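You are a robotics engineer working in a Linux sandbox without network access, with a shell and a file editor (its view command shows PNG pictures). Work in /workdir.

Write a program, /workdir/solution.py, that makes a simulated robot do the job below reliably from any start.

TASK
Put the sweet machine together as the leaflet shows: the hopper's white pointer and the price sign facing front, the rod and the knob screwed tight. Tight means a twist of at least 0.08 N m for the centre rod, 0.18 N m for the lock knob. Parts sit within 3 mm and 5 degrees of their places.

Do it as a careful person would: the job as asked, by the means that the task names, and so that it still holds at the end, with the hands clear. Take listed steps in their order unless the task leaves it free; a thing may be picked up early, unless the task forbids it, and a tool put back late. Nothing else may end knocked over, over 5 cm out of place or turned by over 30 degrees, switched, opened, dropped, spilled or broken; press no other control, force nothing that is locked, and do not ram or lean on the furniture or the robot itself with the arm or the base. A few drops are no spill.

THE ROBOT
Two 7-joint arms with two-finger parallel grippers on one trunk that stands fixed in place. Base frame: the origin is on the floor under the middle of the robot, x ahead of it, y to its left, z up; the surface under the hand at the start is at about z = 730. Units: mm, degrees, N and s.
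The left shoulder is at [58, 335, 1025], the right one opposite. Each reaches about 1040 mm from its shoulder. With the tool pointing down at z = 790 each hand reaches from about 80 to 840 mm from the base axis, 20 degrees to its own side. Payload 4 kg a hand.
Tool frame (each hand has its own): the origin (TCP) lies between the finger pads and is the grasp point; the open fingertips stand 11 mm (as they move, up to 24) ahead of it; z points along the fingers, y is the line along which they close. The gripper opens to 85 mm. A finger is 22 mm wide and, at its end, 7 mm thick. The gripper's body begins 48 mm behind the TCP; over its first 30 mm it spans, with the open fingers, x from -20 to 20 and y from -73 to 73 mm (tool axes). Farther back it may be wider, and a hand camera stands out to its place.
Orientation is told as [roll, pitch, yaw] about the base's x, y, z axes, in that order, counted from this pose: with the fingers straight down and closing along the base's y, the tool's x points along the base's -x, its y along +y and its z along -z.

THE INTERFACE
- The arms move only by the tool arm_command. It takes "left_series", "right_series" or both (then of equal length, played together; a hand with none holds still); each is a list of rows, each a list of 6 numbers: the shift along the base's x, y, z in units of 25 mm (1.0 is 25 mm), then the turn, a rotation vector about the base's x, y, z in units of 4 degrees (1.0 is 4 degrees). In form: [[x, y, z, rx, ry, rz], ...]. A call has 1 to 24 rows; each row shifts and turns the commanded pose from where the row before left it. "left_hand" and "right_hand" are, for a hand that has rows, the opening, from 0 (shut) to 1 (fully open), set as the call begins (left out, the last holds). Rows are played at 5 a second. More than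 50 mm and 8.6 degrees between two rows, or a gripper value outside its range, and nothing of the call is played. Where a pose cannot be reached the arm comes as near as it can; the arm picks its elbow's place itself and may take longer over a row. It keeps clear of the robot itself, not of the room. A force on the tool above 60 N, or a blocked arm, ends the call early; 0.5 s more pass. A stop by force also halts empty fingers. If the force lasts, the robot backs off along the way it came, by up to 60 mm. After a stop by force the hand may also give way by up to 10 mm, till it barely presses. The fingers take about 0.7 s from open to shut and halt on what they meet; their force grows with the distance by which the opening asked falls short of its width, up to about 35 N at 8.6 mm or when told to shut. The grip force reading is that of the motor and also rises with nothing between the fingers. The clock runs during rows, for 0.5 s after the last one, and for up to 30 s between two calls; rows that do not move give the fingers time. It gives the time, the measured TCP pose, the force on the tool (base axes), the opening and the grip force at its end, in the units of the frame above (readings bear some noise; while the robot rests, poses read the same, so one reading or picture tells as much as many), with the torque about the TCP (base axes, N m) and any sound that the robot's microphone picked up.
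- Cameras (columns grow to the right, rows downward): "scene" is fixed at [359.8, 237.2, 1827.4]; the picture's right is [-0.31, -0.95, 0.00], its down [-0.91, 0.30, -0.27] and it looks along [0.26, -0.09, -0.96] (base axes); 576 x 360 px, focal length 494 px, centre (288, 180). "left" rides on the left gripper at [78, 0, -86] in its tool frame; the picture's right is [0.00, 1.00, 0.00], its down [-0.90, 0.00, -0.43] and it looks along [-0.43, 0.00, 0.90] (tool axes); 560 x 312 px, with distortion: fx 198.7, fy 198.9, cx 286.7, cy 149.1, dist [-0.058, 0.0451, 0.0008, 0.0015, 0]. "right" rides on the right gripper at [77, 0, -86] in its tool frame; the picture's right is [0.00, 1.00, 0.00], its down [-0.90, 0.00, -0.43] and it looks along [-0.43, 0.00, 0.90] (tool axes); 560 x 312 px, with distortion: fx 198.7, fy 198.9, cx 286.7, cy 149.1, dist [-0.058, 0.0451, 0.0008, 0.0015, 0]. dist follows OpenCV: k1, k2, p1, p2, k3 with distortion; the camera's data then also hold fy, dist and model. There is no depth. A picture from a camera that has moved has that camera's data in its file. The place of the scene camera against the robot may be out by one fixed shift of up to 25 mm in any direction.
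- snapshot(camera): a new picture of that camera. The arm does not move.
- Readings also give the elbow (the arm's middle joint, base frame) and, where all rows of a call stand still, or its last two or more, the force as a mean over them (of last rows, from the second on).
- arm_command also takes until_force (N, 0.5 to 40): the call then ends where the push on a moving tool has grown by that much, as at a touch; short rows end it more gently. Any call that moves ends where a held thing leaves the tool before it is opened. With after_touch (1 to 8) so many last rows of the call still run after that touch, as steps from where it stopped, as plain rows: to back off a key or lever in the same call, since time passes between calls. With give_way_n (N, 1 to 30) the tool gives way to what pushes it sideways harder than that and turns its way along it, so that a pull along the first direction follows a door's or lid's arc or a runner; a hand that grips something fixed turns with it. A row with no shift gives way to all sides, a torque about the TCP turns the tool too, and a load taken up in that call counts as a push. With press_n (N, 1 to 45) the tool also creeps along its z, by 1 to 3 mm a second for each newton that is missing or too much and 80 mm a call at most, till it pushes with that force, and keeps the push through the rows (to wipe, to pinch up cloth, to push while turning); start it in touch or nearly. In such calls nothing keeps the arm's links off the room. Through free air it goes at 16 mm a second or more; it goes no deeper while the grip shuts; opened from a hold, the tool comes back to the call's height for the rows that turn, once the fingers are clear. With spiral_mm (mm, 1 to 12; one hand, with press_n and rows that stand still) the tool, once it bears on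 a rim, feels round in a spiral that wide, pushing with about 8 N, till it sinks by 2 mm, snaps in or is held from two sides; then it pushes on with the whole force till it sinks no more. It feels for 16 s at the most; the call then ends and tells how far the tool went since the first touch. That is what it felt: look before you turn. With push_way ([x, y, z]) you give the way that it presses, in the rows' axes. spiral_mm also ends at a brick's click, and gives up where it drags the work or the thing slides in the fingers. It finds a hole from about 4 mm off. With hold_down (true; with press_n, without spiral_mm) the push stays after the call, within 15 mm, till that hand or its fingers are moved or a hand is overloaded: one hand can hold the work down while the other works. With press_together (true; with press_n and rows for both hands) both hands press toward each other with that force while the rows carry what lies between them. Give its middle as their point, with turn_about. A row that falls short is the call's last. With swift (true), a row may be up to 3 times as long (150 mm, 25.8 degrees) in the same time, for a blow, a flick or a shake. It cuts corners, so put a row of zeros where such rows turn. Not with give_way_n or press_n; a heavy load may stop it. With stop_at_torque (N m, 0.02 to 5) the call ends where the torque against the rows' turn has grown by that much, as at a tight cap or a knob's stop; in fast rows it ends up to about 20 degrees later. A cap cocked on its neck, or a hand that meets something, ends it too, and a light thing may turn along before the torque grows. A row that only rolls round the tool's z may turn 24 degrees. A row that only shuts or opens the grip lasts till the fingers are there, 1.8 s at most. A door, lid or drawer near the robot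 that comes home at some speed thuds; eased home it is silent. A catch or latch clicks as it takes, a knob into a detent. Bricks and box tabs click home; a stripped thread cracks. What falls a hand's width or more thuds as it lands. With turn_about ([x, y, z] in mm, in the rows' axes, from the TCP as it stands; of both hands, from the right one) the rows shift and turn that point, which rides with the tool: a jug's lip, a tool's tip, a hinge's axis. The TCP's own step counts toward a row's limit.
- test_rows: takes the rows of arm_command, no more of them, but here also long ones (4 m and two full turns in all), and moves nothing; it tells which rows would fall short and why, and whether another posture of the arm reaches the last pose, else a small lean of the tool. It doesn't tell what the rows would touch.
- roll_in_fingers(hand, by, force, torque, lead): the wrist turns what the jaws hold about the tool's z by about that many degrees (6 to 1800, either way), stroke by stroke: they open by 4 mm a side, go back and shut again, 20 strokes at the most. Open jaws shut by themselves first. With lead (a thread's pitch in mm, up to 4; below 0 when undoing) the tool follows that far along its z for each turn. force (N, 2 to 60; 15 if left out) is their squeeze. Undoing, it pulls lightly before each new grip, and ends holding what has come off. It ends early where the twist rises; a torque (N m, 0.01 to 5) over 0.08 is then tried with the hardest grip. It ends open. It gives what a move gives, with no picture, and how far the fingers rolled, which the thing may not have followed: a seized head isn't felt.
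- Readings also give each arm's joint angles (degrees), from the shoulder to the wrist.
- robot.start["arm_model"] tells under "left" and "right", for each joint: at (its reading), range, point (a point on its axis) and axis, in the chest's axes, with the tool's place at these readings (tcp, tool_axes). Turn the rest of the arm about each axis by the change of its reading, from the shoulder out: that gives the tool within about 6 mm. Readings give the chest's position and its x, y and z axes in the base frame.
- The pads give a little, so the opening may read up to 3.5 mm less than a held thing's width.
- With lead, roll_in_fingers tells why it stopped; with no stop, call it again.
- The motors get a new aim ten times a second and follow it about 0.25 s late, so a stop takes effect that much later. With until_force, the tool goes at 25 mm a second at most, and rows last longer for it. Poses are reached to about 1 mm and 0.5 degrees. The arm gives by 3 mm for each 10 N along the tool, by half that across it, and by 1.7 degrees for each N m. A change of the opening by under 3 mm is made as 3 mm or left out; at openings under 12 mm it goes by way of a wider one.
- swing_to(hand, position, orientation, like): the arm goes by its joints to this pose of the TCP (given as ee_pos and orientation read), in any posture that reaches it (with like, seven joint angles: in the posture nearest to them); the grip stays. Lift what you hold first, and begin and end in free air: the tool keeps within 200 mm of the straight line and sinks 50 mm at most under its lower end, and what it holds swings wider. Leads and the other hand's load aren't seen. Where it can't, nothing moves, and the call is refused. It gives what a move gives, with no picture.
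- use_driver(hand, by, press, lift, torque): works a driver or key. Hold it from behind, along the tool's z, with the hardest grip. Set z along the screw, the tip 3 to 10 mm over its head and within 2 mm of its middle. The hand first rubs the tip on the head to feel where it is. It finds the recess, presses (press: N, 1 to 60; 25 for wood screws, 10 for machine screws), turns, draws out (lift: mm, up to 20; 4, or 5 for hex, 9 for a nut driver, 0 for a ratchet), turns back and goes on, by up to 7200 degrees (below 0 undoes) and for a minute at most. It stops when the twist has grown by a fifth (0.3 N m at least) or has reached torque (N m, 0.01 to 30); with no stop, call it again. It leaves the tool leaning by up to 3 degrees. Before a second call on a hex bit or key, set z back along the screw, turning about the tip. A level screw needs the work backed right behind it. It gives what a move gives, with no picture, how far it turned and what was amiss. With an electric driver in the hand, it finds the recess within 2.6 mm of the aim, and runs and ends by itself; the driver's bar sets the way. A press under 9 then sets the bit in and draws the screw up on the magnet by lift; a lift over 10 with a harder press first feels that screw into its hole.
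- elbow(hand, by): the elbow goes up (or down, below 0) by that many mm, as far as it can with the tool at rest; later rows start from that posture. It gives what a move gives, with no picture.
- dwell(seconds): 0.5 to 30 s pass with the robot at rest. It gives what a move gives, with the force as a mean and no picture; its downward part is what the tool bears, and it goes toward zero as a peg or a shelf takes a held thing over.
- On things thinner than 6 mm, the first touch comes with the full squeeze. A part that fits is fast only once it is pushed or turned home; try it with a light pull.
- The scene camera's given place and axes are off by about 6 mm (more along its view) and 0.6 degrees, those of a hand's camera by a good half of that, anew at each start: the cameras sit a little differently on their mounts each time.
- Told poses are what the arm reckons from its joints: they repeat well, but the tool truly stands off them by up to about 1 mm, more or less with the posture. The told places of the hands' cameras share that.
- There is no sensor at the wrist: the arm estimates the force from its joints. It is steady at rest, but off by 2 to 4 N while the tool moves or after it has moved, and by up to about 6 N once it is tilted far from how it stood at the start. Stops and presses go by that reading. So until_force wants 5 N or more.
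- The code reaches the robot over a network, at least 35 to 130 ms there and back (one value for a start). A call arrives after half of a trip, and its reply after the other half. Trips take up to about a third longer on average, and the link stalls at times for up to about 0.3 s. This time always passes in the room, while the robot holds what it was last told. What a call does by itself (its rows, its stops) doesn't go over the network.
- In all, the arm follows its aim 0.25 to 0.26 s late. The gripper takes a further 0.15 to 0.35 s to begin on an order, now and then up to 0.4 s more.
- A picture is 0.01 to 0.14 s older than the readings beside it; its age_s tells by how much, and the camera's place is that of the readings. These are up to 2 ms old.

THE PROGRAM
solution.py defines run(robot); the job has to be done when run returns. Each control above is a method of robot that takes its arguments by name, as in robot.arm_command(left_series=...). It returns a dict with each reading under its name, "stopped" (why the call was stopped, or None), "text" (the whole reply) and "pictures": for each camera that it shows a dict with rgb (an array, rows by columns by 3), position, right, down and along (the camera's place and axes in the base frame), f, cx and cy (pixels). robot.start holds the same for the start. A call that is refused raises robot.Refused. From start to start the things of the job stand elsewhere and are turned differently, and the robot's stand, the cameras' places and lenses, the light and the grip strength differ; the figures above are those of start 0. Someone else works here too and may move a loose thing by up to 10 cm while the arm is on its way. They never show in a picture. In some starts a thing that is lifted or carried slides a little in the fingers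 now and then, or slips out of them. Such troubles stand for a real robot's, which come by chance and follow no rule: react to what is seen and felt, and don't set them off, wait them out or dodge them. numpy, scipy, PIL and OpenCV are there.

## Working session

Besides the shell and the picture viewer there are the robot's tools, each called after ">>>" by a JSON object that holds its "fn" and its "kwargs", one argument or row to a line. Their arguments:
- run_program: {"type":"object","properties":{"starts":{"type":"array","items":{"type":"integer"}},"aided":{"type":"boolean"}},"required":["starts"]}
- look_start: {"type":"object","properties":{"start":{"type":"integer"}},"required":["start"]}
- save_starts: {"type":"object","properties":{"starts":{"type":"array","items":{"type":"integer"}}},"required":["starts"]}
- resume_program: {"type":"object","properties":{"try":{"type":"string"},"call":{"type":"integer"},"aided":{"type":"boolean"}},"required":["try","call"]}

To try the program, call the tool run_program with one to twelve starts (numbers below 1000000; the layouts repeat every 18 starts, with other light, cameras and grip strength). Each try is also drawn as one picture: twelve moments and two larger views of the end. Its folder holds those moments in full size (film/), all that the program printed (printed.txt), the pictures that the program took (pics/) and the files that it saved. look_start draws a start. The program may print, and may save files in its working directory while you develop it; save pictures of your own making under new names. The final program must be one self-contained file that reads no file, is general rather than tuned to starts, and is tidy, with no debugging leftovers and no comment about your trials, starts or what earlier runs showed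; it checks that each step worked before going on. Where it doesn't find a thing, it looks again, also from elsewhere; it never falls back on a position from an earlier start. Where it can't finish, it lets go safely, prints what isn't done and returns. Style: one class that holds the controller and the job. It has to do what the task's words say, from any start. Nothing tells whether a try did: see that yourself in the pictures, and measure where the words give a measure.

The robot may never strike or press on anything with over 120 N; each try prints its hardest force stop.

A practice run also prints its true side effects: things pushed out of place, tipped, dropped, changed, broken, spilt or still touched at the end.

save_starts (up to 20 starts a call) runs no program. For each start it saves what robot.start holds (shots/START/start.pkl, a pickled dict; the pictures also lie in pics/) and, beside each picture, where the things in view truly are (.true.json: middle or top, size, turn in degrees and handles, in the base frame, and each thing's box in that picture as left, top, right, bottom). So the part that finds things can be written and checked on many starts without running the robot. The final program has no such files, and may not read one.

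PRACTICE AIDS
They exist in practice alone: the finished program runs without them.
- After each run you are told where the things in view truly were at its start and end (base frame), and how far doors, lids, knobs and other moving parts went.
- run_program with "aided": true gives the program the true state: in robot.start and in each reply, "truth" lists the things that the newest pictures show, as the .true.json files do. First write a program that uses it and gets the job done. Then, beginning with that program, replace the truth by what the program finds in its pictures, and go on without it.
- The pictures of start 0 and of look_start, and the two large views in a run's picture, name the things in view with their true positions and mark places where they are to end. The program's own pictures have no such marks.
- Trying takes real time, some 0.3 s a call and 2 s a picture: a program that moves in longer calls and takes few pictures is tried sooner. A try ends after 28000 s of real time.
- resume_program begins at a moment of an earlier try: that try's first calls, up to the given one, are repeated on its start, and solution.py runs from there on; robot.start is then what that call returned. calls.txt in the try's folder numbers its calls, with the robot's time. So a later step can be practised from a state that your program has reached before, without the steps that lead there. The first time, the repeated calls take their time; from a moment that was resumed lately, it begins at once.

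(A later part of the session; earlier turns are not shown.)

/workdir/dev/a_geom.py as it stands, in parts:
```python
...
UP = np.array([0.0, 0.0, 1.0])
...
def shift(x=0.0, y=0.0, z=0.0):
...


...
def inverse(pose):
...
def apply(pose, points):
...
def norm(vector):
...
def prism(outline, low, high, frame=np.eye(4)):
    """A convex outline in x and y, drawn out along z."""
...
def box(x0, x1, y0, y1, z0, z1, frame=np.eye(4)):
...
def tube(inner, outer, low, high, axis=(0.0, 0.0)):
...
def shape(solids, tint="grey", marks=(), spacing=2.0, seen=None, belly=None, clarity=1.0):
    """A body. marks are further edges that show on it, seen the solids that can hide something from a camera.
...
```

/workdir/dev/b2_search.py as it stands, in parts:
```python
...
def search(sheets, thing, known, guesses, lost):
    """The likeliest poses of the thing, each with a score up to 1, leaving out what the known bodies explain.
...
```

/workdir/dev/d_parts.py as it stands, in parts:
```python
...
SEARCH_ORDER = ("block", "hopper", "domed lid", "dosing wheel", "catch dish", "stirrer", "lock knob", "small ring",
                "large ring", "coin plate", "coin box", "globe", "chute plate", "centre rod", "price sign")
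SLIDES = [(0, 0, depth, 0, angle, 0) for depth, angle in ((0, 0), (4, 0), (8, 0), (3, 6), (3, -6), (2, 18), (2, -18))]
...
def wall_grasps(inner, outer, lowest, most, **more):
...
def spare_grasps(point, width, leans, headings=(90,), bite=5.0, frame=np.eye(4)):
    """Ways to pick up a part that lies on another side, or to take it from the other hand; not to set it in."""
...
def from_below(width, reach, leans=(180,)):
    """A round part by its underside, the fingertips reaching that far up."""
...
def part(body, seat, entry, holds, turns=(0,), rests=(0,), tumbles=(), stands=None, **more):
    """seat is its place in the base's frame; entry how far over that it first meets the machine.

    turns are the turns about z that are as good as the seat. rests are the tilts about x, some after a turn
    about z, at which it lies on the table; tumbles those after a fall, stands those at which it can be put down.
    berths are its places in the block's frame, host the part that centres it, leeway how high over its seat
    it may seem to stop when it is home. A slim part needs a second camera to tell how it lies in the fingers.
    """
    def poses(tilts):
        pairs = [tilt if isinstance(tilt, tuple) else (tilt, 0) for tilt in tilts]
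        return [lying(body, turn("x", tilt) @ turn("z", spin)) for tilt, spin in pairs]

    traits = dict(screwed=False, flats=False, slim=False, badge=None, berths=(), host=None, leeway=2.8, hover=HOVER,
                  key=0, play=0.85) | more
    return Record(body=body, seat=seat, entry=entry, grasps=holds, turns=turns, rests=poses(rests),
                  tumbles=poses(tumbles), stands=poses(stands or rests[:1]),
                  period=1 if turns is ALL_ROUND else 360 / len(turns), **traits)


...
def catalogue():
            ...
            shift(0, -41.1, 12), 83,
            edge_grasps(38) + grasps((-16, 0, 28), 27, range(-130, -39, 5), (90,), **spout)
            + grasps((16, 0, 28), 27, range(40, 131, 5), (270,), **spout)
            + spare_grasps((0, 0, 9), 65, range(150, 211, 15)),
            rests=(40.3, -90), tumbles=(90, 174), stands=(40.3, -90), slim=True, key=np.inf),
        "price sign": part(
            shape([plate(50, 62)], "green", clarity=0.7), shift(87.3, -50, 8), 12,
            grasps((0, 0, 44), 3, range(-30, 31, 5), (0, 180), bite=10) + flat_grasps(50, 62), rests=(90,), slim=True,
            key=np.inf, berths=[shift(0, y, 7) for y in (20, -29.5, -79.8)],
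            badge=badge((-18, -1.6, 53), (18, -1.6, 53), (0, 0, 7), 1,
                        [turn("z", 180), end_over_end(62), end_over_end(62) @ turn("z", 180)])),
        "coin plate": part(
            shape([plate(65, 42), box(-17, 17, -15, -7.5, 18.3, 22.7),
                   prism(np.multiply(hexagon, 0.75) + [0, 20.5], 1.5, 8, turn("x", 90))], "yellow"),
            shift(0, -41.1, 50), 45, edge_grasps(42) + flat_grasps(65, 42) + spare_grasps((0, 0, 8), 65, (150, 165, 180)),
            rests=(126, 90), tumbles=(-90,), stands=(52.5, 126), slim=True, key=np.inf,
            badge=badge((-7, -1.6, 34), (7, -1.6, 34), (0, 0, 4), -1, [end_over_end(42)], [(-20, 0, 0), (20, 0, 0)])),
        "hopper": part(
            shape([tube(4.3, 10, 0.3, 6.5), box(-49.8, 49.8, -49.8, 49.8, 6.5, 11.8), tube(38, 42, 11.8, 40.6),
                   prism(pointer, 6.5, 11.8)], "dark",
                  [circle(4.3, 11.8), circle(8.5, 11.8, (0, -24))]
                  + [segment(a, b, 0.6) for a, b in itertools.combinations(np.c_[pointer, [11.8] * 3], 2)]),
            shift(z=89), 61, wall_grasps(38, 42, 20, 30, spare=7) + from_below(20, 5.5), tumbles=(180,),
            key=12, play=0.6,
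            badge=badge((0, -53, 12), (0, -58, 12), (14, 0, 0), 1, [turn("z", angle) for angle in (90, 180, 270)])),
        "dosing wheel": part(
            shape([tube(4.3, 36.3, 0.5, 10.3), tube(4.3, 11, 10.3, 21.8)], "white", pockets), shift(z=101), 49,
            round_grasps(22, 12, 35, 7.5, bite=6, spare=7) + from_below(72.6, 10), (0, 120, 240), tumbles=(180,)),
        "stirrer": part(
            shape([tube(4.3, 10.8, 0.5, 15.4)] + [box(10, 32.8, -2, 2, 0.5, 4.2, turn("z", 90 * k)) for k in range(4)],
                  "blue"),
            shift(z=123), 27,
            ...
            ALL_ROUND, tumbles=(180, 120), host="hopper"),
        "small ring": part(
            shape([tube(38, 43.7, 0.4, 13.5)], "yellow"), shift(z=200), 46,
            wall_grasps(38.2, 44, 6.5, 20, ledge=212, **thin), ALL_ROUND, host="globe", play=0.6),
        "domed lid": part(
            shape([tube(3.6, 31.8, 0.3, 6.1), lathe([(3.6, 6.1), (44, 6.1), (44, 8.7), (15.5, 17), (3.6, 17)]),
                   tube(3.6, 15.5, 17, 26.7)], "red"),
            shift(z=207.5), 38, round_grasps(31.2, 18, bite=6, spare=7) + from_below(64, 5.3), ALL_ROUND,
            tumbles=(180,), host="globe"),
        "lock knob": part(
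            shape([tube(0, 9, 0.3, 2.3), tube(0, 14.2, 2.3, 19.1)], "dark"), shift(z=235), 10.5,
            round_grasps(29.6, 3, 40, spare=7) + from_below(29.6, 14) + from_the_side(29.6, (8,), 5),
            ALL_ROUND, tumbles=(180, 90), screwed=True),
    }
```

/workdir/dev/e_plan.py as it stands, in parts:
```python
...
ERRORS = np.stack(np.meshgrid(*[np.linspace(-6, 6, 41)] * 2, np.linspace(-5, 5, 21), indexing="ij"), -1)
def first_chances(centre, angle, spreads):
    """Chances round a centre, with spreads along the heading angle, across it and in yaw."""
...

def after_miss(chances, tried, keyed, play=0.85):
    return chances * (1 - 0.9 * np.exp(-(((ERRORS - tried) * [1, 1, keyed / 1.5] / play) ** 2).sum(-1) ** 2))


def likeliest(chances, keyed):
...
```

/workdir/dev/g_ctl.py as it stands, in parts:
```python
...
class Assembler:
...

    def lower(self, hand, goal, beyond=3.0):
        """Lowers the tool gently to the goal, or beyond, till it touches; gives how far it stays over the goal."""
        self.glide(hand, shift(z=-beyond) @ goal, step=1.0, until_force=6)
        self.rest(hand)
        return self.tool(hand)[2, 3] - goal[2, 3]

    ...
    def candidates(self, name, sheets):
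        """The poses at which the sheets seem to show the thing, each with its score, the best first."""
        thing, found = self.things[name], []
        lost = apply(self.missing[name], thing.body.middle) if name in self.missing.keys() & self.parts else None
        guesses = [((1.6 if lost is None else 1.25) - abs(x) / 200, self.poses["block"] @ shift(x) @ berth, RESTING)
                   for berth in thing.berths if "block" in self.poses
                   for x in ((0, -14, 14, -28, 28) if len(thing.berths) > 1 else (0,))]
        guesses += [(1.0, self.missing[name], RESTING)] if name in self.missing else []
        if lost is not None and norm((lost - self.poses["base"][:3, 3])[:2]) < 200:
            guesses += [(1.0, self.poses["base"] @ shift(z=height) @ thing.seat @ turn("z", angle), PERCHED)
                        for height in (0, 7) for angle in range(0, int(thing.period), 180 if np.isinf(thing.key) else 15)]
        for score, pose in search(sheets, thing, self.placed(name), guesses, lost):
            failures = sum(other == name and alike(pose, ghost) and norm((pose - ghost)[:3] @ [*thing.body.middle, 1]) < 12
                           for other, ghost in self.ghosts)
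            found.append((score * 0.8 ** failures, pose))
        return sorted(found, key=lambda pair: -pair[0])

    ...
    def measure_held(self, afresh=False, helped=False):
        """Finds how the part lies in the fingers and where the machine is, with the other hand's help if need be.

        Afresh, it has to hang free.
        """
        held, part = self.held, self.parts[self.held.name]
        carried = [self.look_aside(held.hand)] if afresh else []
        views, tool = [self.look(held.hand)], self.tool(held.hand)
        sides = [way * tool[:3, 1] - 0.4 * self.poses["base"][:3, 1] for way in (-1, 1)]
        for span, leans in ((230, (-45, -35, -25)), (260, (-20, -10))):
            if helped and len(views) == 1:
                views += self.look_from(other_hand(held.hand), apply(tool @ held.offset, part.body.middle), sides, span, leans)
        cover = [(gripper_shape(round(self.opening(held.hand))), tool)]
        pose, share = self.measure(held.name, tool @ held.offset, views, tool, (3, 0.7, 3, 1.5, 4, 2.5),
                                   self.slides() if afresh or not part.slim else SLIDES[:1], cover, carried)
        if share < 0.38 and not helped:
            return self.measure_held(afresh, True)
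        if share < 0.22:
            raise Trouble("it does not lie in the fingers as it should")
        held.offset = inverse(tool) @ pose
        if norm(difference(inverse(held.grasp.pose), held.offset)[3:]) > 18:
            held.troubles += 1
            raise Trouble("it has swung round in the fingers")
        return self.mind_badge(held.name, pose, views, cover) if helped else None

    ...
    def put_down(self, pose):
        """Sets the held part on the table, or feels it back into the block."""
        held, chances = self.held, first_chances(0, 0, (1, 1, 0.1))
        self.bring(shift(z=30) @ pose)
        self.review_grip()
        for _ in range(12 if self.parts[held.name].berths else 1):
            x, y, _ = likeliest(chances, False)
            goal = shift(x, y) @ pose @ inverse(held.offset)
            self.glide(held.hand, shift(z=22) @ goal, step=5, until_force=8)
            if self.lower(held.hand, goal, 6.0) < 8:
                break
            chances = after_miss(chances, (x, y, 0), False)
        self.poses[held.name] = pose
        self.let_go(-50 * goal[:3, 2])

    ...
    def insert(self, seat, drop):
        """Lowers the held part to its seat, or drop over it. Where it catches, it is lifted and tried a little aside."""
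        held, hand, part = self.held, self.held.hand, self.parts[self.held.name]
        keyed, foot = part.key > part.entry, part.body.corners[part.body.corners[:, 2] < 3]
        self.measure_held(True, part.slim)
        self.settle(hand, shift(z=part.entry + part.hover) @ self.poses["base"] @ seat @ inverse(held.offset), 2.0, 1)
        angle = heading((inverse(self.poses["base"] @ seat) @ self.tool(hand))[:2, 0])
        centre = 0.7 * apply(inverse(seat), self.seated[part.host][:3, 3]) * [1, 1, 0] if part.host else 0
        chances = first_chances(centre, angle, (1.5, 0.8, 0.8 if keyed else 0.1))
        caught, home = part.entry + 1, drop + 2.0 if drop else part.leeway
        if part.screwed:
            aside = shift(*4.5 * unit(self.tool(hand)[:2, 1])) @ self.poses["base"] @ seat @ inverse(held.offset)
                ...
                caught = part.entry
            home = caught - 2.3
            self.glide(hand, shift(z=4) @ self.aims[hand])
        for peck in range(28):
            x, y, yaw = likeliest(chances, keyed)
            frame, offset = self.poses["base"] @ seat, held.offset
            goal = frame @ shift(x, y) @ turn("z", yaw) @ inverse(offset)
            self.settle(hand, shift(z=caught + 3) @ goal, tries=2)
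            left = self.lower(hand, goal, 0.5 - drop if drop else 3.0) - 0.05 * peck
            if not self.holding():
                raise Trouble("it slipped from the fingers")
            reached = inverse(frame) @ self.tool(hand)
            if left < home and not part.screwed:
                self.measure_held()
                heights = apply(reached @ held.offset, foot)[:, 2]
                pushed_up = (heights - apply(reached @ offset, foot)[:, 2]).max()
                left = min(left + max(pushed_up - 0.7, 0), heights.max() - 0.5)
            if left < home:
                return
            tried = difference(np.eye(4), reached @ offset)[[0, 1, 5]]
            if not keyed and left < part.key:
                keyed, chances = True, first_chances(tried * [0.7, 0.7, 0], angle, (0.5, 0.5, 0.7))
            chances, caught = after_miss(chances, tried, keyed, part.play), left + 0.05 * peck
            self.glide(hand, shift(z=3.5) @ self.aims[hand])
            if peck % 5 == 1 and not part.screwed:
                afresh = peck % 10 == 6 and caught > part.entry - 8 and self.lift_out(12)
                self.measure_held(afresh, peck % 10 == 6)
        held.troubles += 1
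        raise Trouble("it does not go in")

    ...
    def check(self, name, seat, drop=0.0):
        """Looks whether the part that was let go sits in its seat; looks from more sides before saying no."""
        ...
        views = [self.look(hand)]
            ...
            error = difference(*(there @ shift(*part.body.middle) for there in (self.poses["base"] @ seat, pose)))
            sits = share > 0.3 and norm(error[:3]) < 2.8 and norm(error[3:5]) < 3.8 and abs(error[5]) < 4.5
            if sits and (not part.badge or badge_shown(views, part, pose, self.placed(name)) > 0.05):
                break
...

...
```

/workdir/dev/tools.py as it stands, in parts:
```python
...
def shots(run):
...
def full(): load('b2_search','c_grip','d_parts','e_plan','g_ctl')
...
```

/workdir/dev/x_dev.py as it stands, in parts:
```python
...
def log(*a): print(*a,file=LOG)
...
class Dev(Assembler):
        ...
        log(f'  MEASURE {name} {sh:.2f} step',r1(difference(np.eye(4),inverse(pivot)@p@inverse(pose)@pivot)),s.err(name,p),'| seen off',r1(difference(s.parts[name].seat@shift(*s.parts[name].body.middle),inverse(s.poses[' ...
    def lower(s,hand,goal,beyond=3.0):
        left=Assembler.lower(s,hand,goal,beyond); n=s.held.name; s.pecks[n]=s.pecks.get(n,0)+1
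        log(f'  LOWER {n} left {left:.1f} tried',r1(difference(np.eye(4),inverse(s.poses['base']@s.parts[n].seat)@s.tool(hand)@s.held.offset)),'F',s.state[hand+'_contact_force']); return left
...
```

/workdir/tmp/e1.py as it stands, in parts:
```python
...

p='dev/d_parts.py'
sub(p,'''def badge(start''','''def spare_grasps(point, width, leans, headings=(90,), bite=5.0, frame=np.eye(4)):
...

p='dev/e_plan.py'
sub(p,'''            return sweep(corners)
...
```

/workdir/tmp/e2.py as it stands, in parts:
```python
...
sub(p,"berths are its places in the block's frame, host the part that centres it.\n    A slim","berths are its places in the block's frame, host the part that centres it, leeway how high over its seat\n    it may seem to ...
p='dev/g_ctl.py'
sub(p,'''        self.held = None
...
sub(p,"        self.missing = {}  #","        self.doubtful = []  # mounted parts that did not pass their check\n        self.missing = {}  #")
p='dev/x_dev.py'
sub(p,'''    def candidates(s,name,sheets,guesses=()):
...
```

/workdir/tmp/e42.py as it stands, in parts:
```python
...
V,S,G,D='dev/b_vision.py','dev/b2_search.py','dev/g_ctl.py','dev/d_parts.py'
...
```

```bash
cd /workdir; export OMP_NUM_THREADS=1; cat > tmp/pk.py <<'E'
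import sys,re; sys.path.insert(0,'dev'); import tools; tools.full(); from tools import *
def miss(ch,t,play,k): return ch*(1-k*np.exp(-(((ERRORS-t)*[1,1,1/1.5]/play)**2).sum(-1)**2))
def sim(spreads,c,mode,play,k,n=150):
    rng=np.random.default_rng(0); out=[]
    for _ in range(n):
        e=rng.standard_t(6,3)*[.45,.45,.7]; ch=None; cmd=np.zeros(3)
        for p in range(28):
            d=cmd+rng.normal(size=3)*[.3,.3,.2]-e; r=norm(d[:2]); q=d.copy(); q[:2]*=min(1,.6/r)
            if abs(q[0])+.6*abs(q[2])<.7 and abs(q[1])+.7*abs(q[2])<.7: break
            t=e+q+.3*(d-q)
            if ch is None: ch=first_chances(t*[c,c,0],0,spreads)
            ch={'r':lambda:miss(ch,t,play,k),'c':lambda:miss(ch,cmd,play,k),'b':lambda:np.minimum(miss(ch,t,play,k),miss(ch,cmd,play,k)),'m':lambda:miss(miss(ch,t,play,k),cmd,play,k)}[mode]()
            cmd=likeliest(ch,True)
        out.append(p+1)
    out=np.array(out); print(spreads,c,mode,play,k,'mean %.1f >7 %.2f fail %.3f'%(out.mean(),(out>7).mean(),(out>27).mean()),flush=True)
sim((.5,.5,.7),.7,'r',.6,.9)
for sp in ((.5,.5,.7),(.4,.4,1),(.3,.3,1)):
  for mode,k in (('b',.9),('m',.68),('m',.5)): sim(sp,.7,mode,.6,k)
E
timeout 570 python tmp/pk.py
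```

```text
(0.5, 0.5, 0.7) 0.7 r 0.6 0.9 mean 6.0 >7 0.21 fail 0.093
(0.5, 0.5, 0.7) 0.7 b 0.6 0.9 mean 5.2 >7 0.23 fail 0.027
(0.5, 0.5, 0.7) 0.7 m 0.6 0.68 mean 4.9 >7 0.18 fail 0.040
(0.5, 0.5, 0.7) 0.7 m 0.6 0.5 mean 5.5 >7 0.18 fail 0.067
(0.4, 0.4, 1) 0.7 b 0.6 0.9 mean 4.5 >7 0.19 fail 0.007
(0.4, 0.4, 1) 0.7 m 0.6 0.68 mean 4.6 >7 0.15 fail 0.013
(0.4, 0.4, 1) 0.7 m 0.6 0.5 mean 4.2 >7 0.13 fail 0.007
(0.3, 0.3, 1) 0.7 b 0.6 0.9 mean 3.8 >7 0.15 fail 0.013
(0.3, 0.3, 1) 0.7 m 0.6 0.68 mean 4.1 >7 0.15 fail 0.007
(0.3, 0.3, 1) 0.7 m 0.6 0.5 mean 3.7 >7 0.13 fail 0.000
```

```bash
cd /workdir; export OMP_NUM_THREADS=1; python - <<'E'
import sys; sys.path.insert(0,'tmp'); from ed import *
sub('dev/e_plan.py','''def after_miss(chances, tried, keyed, play=0.85):
    return chances * (1 - 0.9 * np.exp(-(((ERRORS - tried) * [1, 1, keyed / 1.5] / play) ** 2).sum(-1) ** 2))''',
'''def after_miss(chances, tried, keyed, play=0.85):
    """The chances once a part has caught at the tried errors."""
    gaps = np.min([norm((ERRORS - error) * [1, 1, keyed / 1.5]) for error in tried], 0)
    return chances * (1 - 0.9 * np.exp(-(gaps / play) ** 4))''')
sub('dev/g_ctl.py','after_miss(chances, (x, y, 0), False)','after_miss(chances, [(x, y, 0)], False)')
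sub('dev/g_ctl.py','angle, (0.5, 0.5, 0.7))','angle, (0.33, 0.33, 1))')
sub('dev/g_ctl.py','after_miss(chances, tried, keyed, part.play)','after_miss(chances, [(x, y, yaw), tried], keyed, part.play)')
sub('dev/g_ctl.py','views, cover) if helped else None','views, cover) if helped and part.slim else None')
sub('dev/d_parts.py','shape([tube(4.3, 10, 0.3, 6.5), box(-49.8, 49.8, -49.8, 49.8, 6.5, 11.8), tube(38, 42, 11.8, 40.6),\n                   prism(pointer, 6.5, 11.8)], "dark",',
 'shape([box(-40.3, 40.3, -34.3, 34.3, 0.3, 6.5), box(-49.8, 49.8, -49.8, 49.8, 6.5, 11.8),\n                   tube(38, 42, 11.8, 40.6), prism(pointer, 6.5, 11.8)], "dark",')
sub('dev/d_parts.py','wall_grasps(38, 42, 20, 30, spare=7) + from_below(20, 5.5), tumbles=(180,),\n            key=12,','wall_grasps(38, 42, 20, 30, spare=7) + spare_grasps((0, 0, 0), 69, (180,), (0,), 5.5),\n            tumbles=(180,), key=12,')
sub('dev/d_parts.py','key=np.inf, berths=[shift(0, y, 7)','key=np.inf, sway=2.1, berths=[shift(0, y, 7)')
sub('dev/d_parts.py','key=0, play=0.85)','key=0, play=0.85, sway=np.inf)')
sub('dev/g_ctl.py','''            sits = share > 0.3 and norm(error[:3]) < 2.8 and norm(error[3:5]) < 3.8 and abs(error[5]) < 4.5
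''','''            sway = apply(inverse(self.poses["base"] @ seat) @ pose, part.body.high * UP)[1]
            sits = (share > 0.3 and norm(error[:3]) < 2.8 and norm(error[3:5]) < 3.8 and abs(error[5]) < 4.5
                    and abs(sway) < part.sway)
''')
E
for d in runs/02[345]*; do c=$(grep -c 'LOWER domed' $d/log.txt); [ $c = 0 ] && continue; echo "== $d"; grep -E "LOWER domed|CHECK (domed|globe|small)" $d/log.txt | sed -E 's/, /,/g; s/  LOWER domed lid//; s/True TRUE off//' | head -14; done; python tmp/ov2.py 026_start31 "(40,41,42)" "domed lid"
```

```text
== runs/023_start20
CHECK globe  [0.6,-0.3,-0.1] yaw -18 tilt 0
CHECK small ring  [0.6,-0.3,0.0] yaw -175 tilt 0
 left 3.4 tried [-0.0,-0.1,3.4,0.0,-0.2,74.7] F [-1.3,-0.8,1.8]
 left 4.0 tried [-1.3,-0.8,4.0,-0.1,-0.1,74.6] F [-0.7,-1.1,-0.1]
 left 5.5 tried [-0.3,0.2,5.5,-0.2,-0.0,75.0] F [5.5,3.9,-3.5]
 left 5.3 tried [-0.4,-0.1,5.3,0.2,0.5,74.9] F [0.4,1.3,-0.5]
 left 6.2 tried [-0.1,-0.1,6.2,0.1,0.2,74.8] F [4.6,4.1,-2.5]
 left 8.8 tried [-0.1,0.1,8.8,0.5,0.4,74.8] F [-0.2,1.8,-0.4]
 left 8.6 tried [0.2,0.2,8.6,0.0,-0.1,75.0] F [3.2,1.6,-3.0]
 left 9.5 tried [0.1,0.1,9.5,0.1,0.2,75.2] F [0.9,0.9,-2.2]
 left 3.4 tried [-0.6,-0.2,3.4,0.1,0.2,75.0] F [4.4,1.0,-3.2]
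 left 5.5 tried [0.6,0.1,5.5,0.2,0.4,75.3] F [0.0,1.7,-3.2]
 left 4.9 tried [0.8,0.3,4.8,-0.1,-0.3,74.9] F [3.4,2.5,-2.2]
 left 3.9 tried [-1.6,0.5,3.9,0.4,-0.0,74.7] F [-1.2,0.5,0.9]
== runs/023_start21
CHECK globe  [1.0,-1.4,-0.1] yaw -37 tilt 0
CHECK small ring  [1.0,-1.4,0.0] yaw -126 tilt 0
 left 4.3 tried [-0.0,0.5,4.4,0.2,-0.1,44.8] F [1.4,-0.1,-1.8]
 left 4.2 tried [0.4,-0.0,4.3,0.2,0.2,45.1] F [4.0,-2.1,-2.4]
 left 1.3 tried [0.5,-0.5,1.4,0.2,-0.1,44.9] F [6.7,0.5,0.1]
CHECK domed lid  [1.0,-2.4,0.0] yaw -45 tilt 0
== runs/023_start24
CHECK globe  [0.3,1.0,-0.1] yaw 164 tilt 0
CHECK small ring  [1.3,1.1,0.0] yaw -112 tilt 0
 left 0.4 tried [-0.4,0.9,0.4,0.1,0.1,0.2] F [1.1,-0.5,-0.5]
CHECK domed lid  [0.4,0.1,0.0] yaw 5 tilt 0
== runs/023_start25
CHECK globe  [1.0,-1.4,-0.1] yaw 38 tilt 0
CHECK small ring  [1.1,-2.4,0.0] yaw -103 tilt 0
 left 0.8 tried [0.3,-0.7,0.8,-0.0,0.2,-0.1] F [0.7,-1.1,0.7]
CHECK domed lid  [0.0,-1.5,0.0] yaw -73 tilt 0
== runs/024_start22
CHECK globe  [-0.1,-0.5,-0.1] yaw 112 tilt 0
CHECK small ring  [0.9,-0.4,0.0] yaw 51 tilt 0
 left 0.6 tried [-0.7,-0.1,0.6,-0.2,0.0,120.2] F [-1.5,-1.7,2.7]
CHECK domed lid  [-0.0,-1.5,0.0] yaw 23 tilt 0
== runs/024_start23
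CHECK globe  [0.3,0.0,-0.1] yaw -79 tilt 0
CHECK small ring  [1.4,-0.9,0.0] yaw 121 tilt 0
 left 32.6 tried [0.0,0.0,32.6,-0.1,0.2,75.0] F [1.9,-2.2,2.2]
 left 4.1 tried [1.6,1.5,4.1,-0.3,-0.0,74.8] F [3.3,-1.6,1.0]
 left 5.7 tried [0.7,1.8,5.7,-0.0,-0.3,74.7] F [0.5,1.6,0.6]
 left 5.8 tried [0.2,1.3,5.8,-0.0,-0.3,75.0] F [0.6,-1.4,0.6]
 left 6.1 tried [-0.1,0.3,6.1,0.0,0.1,75.1] F [1.8,-3.8,-0.7]
 left 6.0 tried [-1.5,-0.5,6.0,-0.0,-0.4,74.8] F [1.0,-0.4,0.0]
 left 6.2 tried [-1.0,0.7,6.2,0.2,0.1,75.2] F [0.2,-0.3,1.2]
 left 5.7 tried [0.6,0.2,5.7,-0.1,0.0,75.0] F [-2.4,2.4,0.9]
 left 5.2 tried [-0.9,-1.1,5.1,0.3,0.2,75.1] F [1.2,0.1,1.3]
 left 6.0 tried [0.6,-0.1,6.0,-0.3,-0.0,74.7] F [-0.4,0.0,-0.6]
 left 5.5 tried [0.6,0.1,5.5,-0.3,-0.0,75.1] F [-0.3,-0.1,1.1]
 left 5.9 tried [0.6,0.3,5.8,-0.1,0.3,74.8] F [0.9,-0.3,0.0]
== runs/024_start27
CHECK globe  [-0.7,-1.2,-0.1] yaw -76 tilt 0
CHECK small ring  [1.3,-1.3,0.0] yaw 95 tilt 0
 left 5.8 tried [0.5,1.1,5.8,-0.0,-0.2,104.9] F [-2.2,0.0,-0.8]
 left 1.7 tried [-0.8,0.7,1.7,0.1,-0.2,105.0] F [-1.7,-1.0,3.7]
CHECK domed lid  [0.2,-2.2,0.0] yaw 113 tilt 0
== runs/024_start38
CHECK globe  [1.5,-1.4,-0.1] yaw 11 tilt 0
CHECK small ring  [1.5,-2.4,0.0] yaw -176 tilt 0
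 left 4.7 tried [-0.8,-0.4,4.7,0.5,0.5,119.8] F [-2.6,2.0,1.3]
 left 4.4 tried [0.5,0.8,4.4,0.0,-0.0,120.3] F [-2.0,2.2,2.2]
 left 4.4 tried [-0.9,0.2,4.4,0.4,0.2,119.8] F [-2.2,0.4,0.0]
 left 4.5 tried [0.7,0.8,4.5,0.1,-0.0,119.8] F [-0.7,1.3,1.7]
 left 0.7 tried [-0.6,-0.7,0.7,-0.1,0.1,119.9] F [-2.1,1.6,4.8]
CHECK domed lid  [0.5,-1.3,0.0] yaw 178 tilt 0
== runs/025_start26
CHECK globe  [1.8,0.2,-0.1] yaw 74 tilt 0
CHECK small ring  [1.8,0.2,0.0] yaw 17 tilt 0
 left 4.3 tried [-0.2,-0.2,4.3,0.3,-0.0,0.2] F [0.6,-0.9,0.2]
 left 3.7 tried [1.0,0.0,3.7,-0.1,0.2,0.2] F [-0.4,0.1,-0.5]
 left 3.1 tried [0.3,-1.1,3.1,-0.0,0.2,-0.2] F [1.2,-3.4,-0.5]
 left 4.4 tried [0.2,1.2,4.4,-0.0,0.2,-0.2] F [1.9,2.1,1.9]
 left 6.5 tried [0.8,0.9,6.5,-0.2,0.2,-0.2] F [6.2,1.0,-2.8]
 left 3.4 tried [0.1,-0.9,3.4,0.2,0.1,0.3] F [3.6,-4.2,-0.9]
 left 3.8 tried [-1.2,-1.6,3.8,-0.0,-0.2,-0.0] F [1.4,-5.6,1.6]
 left 2.8 tried [0.7,0.3,2.8,-0.1,0.3,0.2] F [3.0,3.6,-1.4]
 left 6.1 tried [0.4,0.5,6.1,0.2,0.5,0.1] F [1.9,-0.3,-1.4]
 left 2.8 tried [0.7,0.3,2.8,-0.2,-0.0,-0.2] F [1.6,-0.8,-2.0]
CHECK domed lid  [1.4,-0.3,0.0] yaw -121 tilt 0
== runs/025_start28
CHECK globe  [0.5,-1.9,-0.1] yaw 89 tilt 0
CHECK small ring  [-0.5,-2.0,0.0] yaw 144 tilt 0
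 left 2.6 tried [-0.3,0.1,2.6,0.1,-0.0,104.9] F [-0.5,0.3,-0.6]
CHECK domed lid  [-0.6,-0.0,3.0] yaw 15 tilt 3
== runs/025_start29
CHECK globe  [0.2,1.1,-0.1] yaw 90 tilt 0
CHECK small ring  [0.2,1.1,0.0] yaw 176 tilt 0
 left 1.4 tried [-0.6,0.7,1.4,0.2,0.2,0.0] F [-1.7,1.6,0.0]
CHECK domed lid  [0.2,1.1,0.0] yaw 15 tilt 0
== runs/025_start30
CHECK globe  [1.8,0.8,-0.1] yaw -69 tilt 0
CHECK small ring  [-0.9,-1.6,0.0] yaw 65 tilt 0
 left 1.2 tried [-0.5,0.3,1.2,-0.3,0.0,0.1] F [-0.4,-2.5,0.9]
CHECK domed lid  [-1.1,-0.6,0.0] yaw -45 tilt 0
== runs/025_start31
CHECK globe  [0.1,-0.4,-0.1] yaw 60 tilt 0
CHECK small ring  [-0.8,-0.9,0.0] yaw -112 tilt 0
 left 0.4 tried [-0.9,-0.3,0.4,0.3,-0.0,134.8] F [1.1,0.7,2.3]
CHECK domed lid  [-0.4,0.5,0.0] yaw 0 tilt 0
== runs/025_start32
CHECK globe  [1.7,-0.4,-0.1] yaw -152 tilt 0
CHECK small ring  [0.7,0.6,0.0] yaw -63 tilt 0
 left 4.5 tried [-0.0,-0.5,4.5,-0.0,0.6,-0.3] F [0.2,0.7,0.7]
 left 3.7 tried [0.8,-0.1,3.7,0.0,0.2,-0.1] F [2.4,2.7,1.0]
 left 4.5 tried [0.6,0.8,4.5,-0.1,0.3,0.0] F [3.7,2.7,0.0]
 left 4.6 tried [0.8,0.9,4.6,0.1,0.4,-0.3] F [5.8,5.7,-2.6]
 left 4.3 tried [0.4,-1.1,4.3,-0.0,0.1,0.2] F [0.6,1.7,0.6]
 left 2.3 tried [0.7,0.7,2.3,-0.0,0.4,-0.1] F [5.2,4.4,-0.3]
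CHECK domed lid  [1.7,0.6,0.0] yaw 90 tilt 0
```

View /workdir/tmp/o.png

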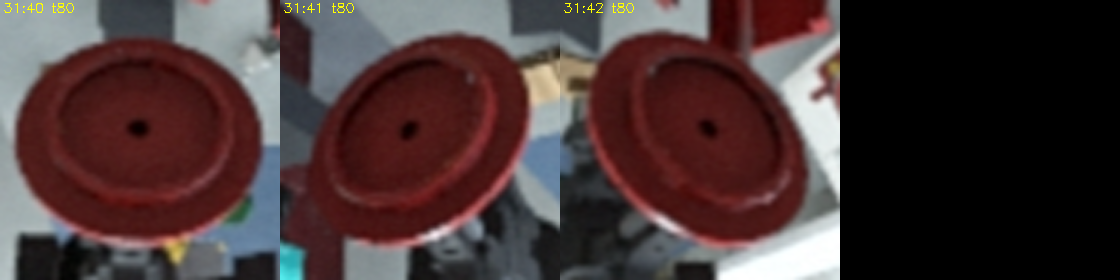

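```bash
cd /workdir; export OMP_NUM_THREADS=1; python - <<'E'
import sys,re; sys.path.insert(0,'tmp'); from ed import *
p='dev/d_parts.py'; s=open(p).read()
s=s.replace('key=np.inf','keyed=True').replace('key=12,','guided=12,').replace('key=0, play','keyed=False, guided=0, push=6, play')
s=s.replace('tumbles=(180,), host="globe"),','tumbles=(180,), host="globe", guided=12, play=0.6, push=11),')
open(p,'w').write(s)
g='dev/g_ctl.py'
sub(g,'180 if np.isinf(thing.key) else 15','180 if thing.keyed else 15')
sub(g,'keyed, foot = part.key > part.entry, part.body','keyed, guided, foot = part.keyed, False, part.body')
sub(g,'''            if not keyed and left < part.key:
                keyed, chances = True, first_chances(tried * [0.7, 0.7, 0], angle, (0.33, 0.33, 1))
''','''            if left < part.guided and not guided:
                guided, keyed = True, part.period > 1
                chances = first_chances(tried * [0.7, 0.7, 0], angle, (0.33, 0.33, 1) if keyed else (0.5, 0.5, 0.1))
''')
sub(g,'def lower(self, hand, goal, beyond=3.0):','def lower(self, hand, goal, beyond, force=6):')
sub(g,'step=1.0, until_force=6)','step=1.0, until_force=force)')
sub(g,'0.5 - drop if drop else 3.0) - 0.05 * peck','0.5 - drop if drop else 3.0, part.push) - 0.05 * peck')
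sub('dev/x_dev.py','''goal,beyond=3.0):
        left=Assembler.lower(s,hand,goal,beyond)''','''goal,*a):
        left=Assembler.lower(s,hand,goal,*a)''')
E
grep -n "guided\|keyed" dev/d_parts.py; grep -E "centre rod" runs/024_start38/log.txt | grep -E "LOWER|MEASURE|PLAN" | sed -E 's/, /,/g; s/centre rod//' | cut -c1-170 | head -12
```

```text
132:                  keyed=False, guided=0, push=6, play=0.85, sway=np.inf) | more
165:            tumbles=(90, -90, (90, 78), (90, -78)), hover=63, keyed=True),
173:            rests=(40.3, -90), tumbles=(90, 174), stands=(40.3, -90), slim=True, keyed=True),
177:            keyed=True, sway=2.1, berths=[shift(0, y, 7) for y in (20, -29.5, -79.8)],
184:            rests=(126, 90), tumbles=(-90,), stands=(52.5, 126), slim=True, keyed=True,
192:            tumbles=(180,), guided=12, play=0.6,
227:            tumbles=(180,), host="globe", guided=12, play=0.6, push=11),
PLAN  right legs 1  w 14 call 590
  MEASURE  0.51 step [-4.3,-0.2,7.1,-0.4,9.2,-0.3] err [-1.1,-1.1,-7.4] dyaw 0 tilt 9/0 | seen off [0.2,0.2,17.6,-12.3,-2.3,-149.2] TRUE off [-0.5,-1.3,25.2] yaw -152 til
  LOWER  left 2.3 tried [-2.7,3.7,2.3,-0.0,0.1,-149.9] F [-0.6,0.2,4.3]
  LOWER  left 2.4 tried [-0.7,0.0,2.4,-0.3,0.0,-150.4] F [-0.3,2.3,-0.1]
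  LOWER  left 2.6 tried [0.1,0.9,2.6,-0.2,0.1,-149.9] F [-1.2,0.9,0.6]
  LOWER  left 2.6 tried [0.2,-0.3,2.6,0.2,-0.3,-149.9] F [-2.4,2.0,1.0]
  LOWER  left 2.5 tried [1.4,0.9,2.5,0.1,0.3,-149.8] F [-1.3,1.9,1.3]
  LOWER  left 2.2 tried [-1.3,-1.2,2.2,0.1,0.1,-150.4] F [-1.0,1.6,0.4]
  LOWER  left 2.8 tried [1.0,-0.4,2.8,0.1,0.3,-150.3] F [-0.4,1.5,0.7]
  LOWER  left 2.1 tried [-0.8,-1.3,2.1,-0.1,0.2,-149.8] F [-0.8,1.1,0.5]
  LOWER  left 2.2 tried [-2.2,-0.4,2.2,-0.3,-0.4,-149.9] F [-1.0,1.4,-0.2]
  LOWER  left 2.5 tried [1.8,0.6,2.5,-0.1,0.2,-149.8] F [-2.4,0.7,0.0]
```

```bash
cd /workdir; cat > tmp/tw.py <<'E'
"""twists of the screwing: tw.py GLOB"""
import sys,glob,re,numpy as np
for d in sorted(x for g in sys.argv[1:] for x in glob.glob('runs/'+g)):
    cur=None; D={}
    for l in open(d+'/log.txt'):
        m=re.match(r'PLAN (centre rod|lock knob)',l)
        if m: cur=m.group(1); D[cur]=[]
        if 'stop_at_torque' in l: D[cur].append((eval(re.search(r' M(\[.*?\])',l).group(1))[2],'stopped' in l))
    for n,v in D.items():
        t=np.array([a for a,_ in v]); print(d[5:],n[:6],len(t),'free %.2f'%np.median(t[:30]),'last',t[-8:].tolist(),'JAM' if v and v[-1][1] else '')
E
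python tmp/tw.py "025*"
```

```text
025_start26 centre 39 free -0.06 last [0.15, -0.13, -0.06, -0.02, 0.05, 0.18, 0.1, 0.11] 
025_start26 lock k 60 free -0.01 last [0.3, 0.07, 0.32, 0.15, -0.06, 0.14, 0.36, 0.01] 
025_start28 centre 42 free 0.24 last [0.34, 0.33, 0.4, 0.19, 0.02, 0.06, 0.33, 0.51] 
025_start28 lock k 63 free 0.21 last [0.46, 0.29, 0.43, 0.38, 0.42, 0.77, 0.2, 0.43] 
025_start29 centre 39 free -0.04 last [0.05, -0.08, -0.06, -0.07, -0.09, 0.05, 0.12, -0.01] 
025_start29 lock k 51 free -0.04 last [0.18, 0.32, 0.25, 0.32, 0.32, 0.38, 0.48, -0.11] JAM
025_start30 centre 45 free 0.04 last [0.13, 0.11, 0.05, 0.11, 0.14, 0.13, 0.27, 0.39] 
025_start30 lock k 60 free 0.07 last [0.16, 0.43, 0.74, 0.26, 0.38, 0.67, 0.4, 0.44] 
025_start31 centre 60 free -0.10 last [0.14, 0.11, -0.19, 0.17, 0.07, -0.2, 0.21, 0.04] 
025_start31 lock k 60 free -0.15 last [0.08, 0.03, 0.1, 0.14, 0.18, 0.33, -0.07, 0.15] 
025_start32 centre 39 free 0.07 last [-0.03, 0.12, 0.1, -0.02, 0.02, 0.21, 0.3, 0.27] 
025_start32 lock k 60 free 0.04 last [0.45, 0.56, 0.2, 0.33, 0.57, 0.09, 0.34, 0.57] 
```

```bash
cd /workdir; export OMP_NUM_THREADS=1; python - <<'E'
import sys; sys.path.insert(0,'dev'); import tools; from tools import *
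S=shots('025_start26')
for s in S[::-1]:
    t=[t for t in s['truth'] or [] if t['name'] in('lock knob',)]
    if t: print(t); break
E
cat runs/025_start26/printed.txt | tail -5 | cut -c1-300; for r in 26 31; do n=$(grep -n "PLAN lock" runs/025_start$r/log.txt | tail -1| cut -d: -f1); tail -n +$n runs/025_start$r/log.txt | grep -E "stop_at_torque|swift" | sed -E 's/.*swift.*/|/; s/.* M\[[^,]*,[^,]*, ([^]]*)\].*/\1/' | tr '\n' ' '; echo;  tail -n +$n runs/025_start$r/log.txt | grep -E "stop_at_torque" | tail -2 | cut -c1-200; done; grep -c . runs/025_start26/calls.txt; tail -32 runs/025_start26/calls.txt | head -3 | cut -c1-400
```

```text
[{'name': 'lock knob', 'centre': [597.0, -183.0, 975.0], 'size': [30.0, 30.0, 20.0], 'yaw': -168.0, 'tilt': 0, 'foot_top_z': [965.0, 985.0]}]
catch dish: it is not where it was; trying again
  found catch dish 433 -195 737 err [0.2, -0.5, 0.2] dyaw 0 tilt 0/0
The sweet machine is together.
pecks {'domed l': 10} pics 148 cpu 122
-0.02 | -0.06 0.05 | -0.13 -0.05 | 0.03 -0.16 | -0.01 -0.01 | -0.03 0.01 | 0.01 -0.2 | 0.05 -0.06 -0.04 0.16 -0.03 0.01 -0.02 | 0.07 0.13 0.01 -0.02 -0.01 -0.15 0.01 -0.1 0.06 0.02 -0.03 0.1 | 0.03 0.01 -0.06 0.19 0.08 0.19 0.1 0.22 0.3 0.19 0.36 0.21 | 0.25 -0.08 0.32 0.23 0.12 0.28 0.1 0.25 0.3 0.07 0.32 0.15 | -0.06 0.14 0.36 0.01 
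   #1014 t=1760.6 r arm_c n=3 {'stop_at_torque': 0.7} -> [596.8, -183.3, 991.9] F[1.1, -2.5, -0.8] M[0.19, 0.14, 0.36] o=29.6 q=[-12, 56, -78, 63, 55, 96, 31]  
   #1015 t=1761.7 r arm_c n=3 {'stop_at_torque': 0.7} -> [597.1, -182.6, 992.1] F[2.0, -1.1, -0.1] M[0.2, 0.04, 0.01] o=29.1 q=[-12, 54, -75, 62, 52, 95, 12]  
-0.14 | -0.16 -0.09 | -0.03 -0.19 | -0.13 -0.2 | -0.13 -0.18 | -0.1 -0.16 | -0.18 -0.23 | -0.12 -0.15 -0.17 -0.13 -0.17 -0.1 -0.09 | -0.04 -0.06 -0.17 -0.18 -0.17 -0.17 -0.09 -0.16 -0.18 -0.09 -0.13 0.0 | -0.15 -0.05 -0.01 -0.11 -0.04 -0.04 -0.02 0.02 0.18 0.22 0.12 0.32 | 0.23 0.29 0.39 0.51 0.21 0.41 0.14 0.26 0.08 0.03 0.1 0.14 | 0.18 0.33 -0.07 0.15 
   #1372 t=2268.1 r arm_c n=3 {'stop_at_torque': 0.7} -> [619.9, -129.0, 991.0] F[-0.4, 1.5, 1.2] M[-0.16, 0.04, -0.07] o=29.2 q=[0, 54, -63, 51, 46, 95, -2]  
   #1373 t=2269.7 r arm_c n=3 {'stop_at_torque': 0.7} -> [619.7, -129.1, 991.0] F[0.2, -2.3, 1.7] M[0.17, -0.03, 0.15] o=30.0 q=[0, 53, -60, 51, 44, 94, -21]  
1035
1004 1745.1 s arm_command
1005 1746.2 s arm_command
1006 1747.8 s arm_command
```

```bash
cd /workdir; awk 'length>120 {print FILENAME":"FNR": "$0}' dev/{a_geom,b_vision,b2_search,c_grip,d_parts,e_plan,g_ctl}.py
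```

```text
dev/a_geom.py:140:                   offsets=offsets[outer], corners=rims.reshape(-1, 3), pieces=[piece.reshape(-1, 3) for piece in sectors])
dev/b2_search.py:51:     edges = np.dstack([(dy * dy - dx * dx).sum(2), -(2 * dx * dy).sum(2)]) / (energy + (2 * view.grain + 1) ** 2)[..., None]
dev/b2_search.py:182:     tallies = np.array([[edges_met(view, body, pose @ shift(*way * size * (size == size.max())), known) for view in views]
dev/b2_search.py:190:     guesses are (weight, pose, prior). A thing that was lost at a point may lie on any side, and near there on something else.
dev/b2_search.py:194:         tinted = tint_of(sheet.colours, "grey" if lost is not None and body.tint == "shady" else body.tint, sheet.weight > 0)
dev/b2_search.py:224:         return [rated(weight, guess, evidence, prior) for guess in proposals(sheets, evidence, body, rests, thing.period)]
dev/b2_search.py:260:         tallies.append([edges_met(view, body, there, cover) for (view, body, cover), there in zip(sightings, place(step))])
dev/d_parts.py:14:     (6, 0, 0), (12, 0, 0), (0, 5, 0), (0, -5, 0), (6, 9, 0), (6, -9, 0), (6, 0, 9), (6, 0, -9), (6, 0, 16), (6, 0, -16))]
dev/d_parts.py:39:     rules = [[(-198, y, 0), (198, y, 0)] for y in (100, 189)] + [[(x, 100, 0), (x, 277, 0)] for x in (-119, -40, 40, 119)]
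dev/d_parts.py:72:         (0, side * (inner + outer - 1.4) / 2, lowest), outer - inner + 1.4, range(-most, most + 1, 5), ALL_ROUND, **more)]
dev/d_parts.py:88:     return [Record(**vars(grasp) | dict(pose=frame @ grasp.pose @ turn("z", roll))) for grasp in found for roll in (0, 180)]
dev/d_parts.py:183:             shift(0, -41.1, 50), 45, edge_grasps(42) + flat_grasps(65, 42) + spare_grasps((0, 0, 8), 65, (150, 165, 180)),
dev/e_plan.py:187:     aligned = inverse(turn("z", heading(across) - 90) @ turn("x", np.degrees(np.arcsin(across[2])))) @ shift(*-body.middle)
dev/e_plan.py:281:             return Record(hand=hand, grasp=grasp, approach=grasp.pose, meeting=meetings[0, chain[1][0]], legs=len(chain))
dev/g_ctl.py:305:             failures = sum(other == name and alike(pose, ghost) and norm((pose - ghost)[:3] @ [*thing.body.middle, 1]) < 12
dev/g_ctl.py:325:                 near = self.candidates_near(name, views, middle, norm(thing.body.high - thing.body.low) + middle[2] - TABLE)
dev/g_ctl.py:368:         moved_too = [other for other in SEARCH_ORDER if neighbours and other in self.poses and self.gone(other, last, views)]
dev/g_ctl.py:427:         x, share = fit(sightings, lambda x: [base @ twist([*x[:3], 0, 0, x[3]]) @ seat for _, seat in items] * len(views),
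dev/g_ctl.py:475:                 views += self.look_from(other_hand(held.hand), apply(tool @ held.offset, part.body.middle), sides, span, leans)
dev/g_ctl.py:644:         """Lowers the held part to its seat, or drop over it. Where it catches, it is lifted and tried a little aside."""
dev/g_ctl.py:856:             print(f"Stopped: {trouble}. Not mounted:", ", ".join(name for name in self.parts if name not in self.seated))
```

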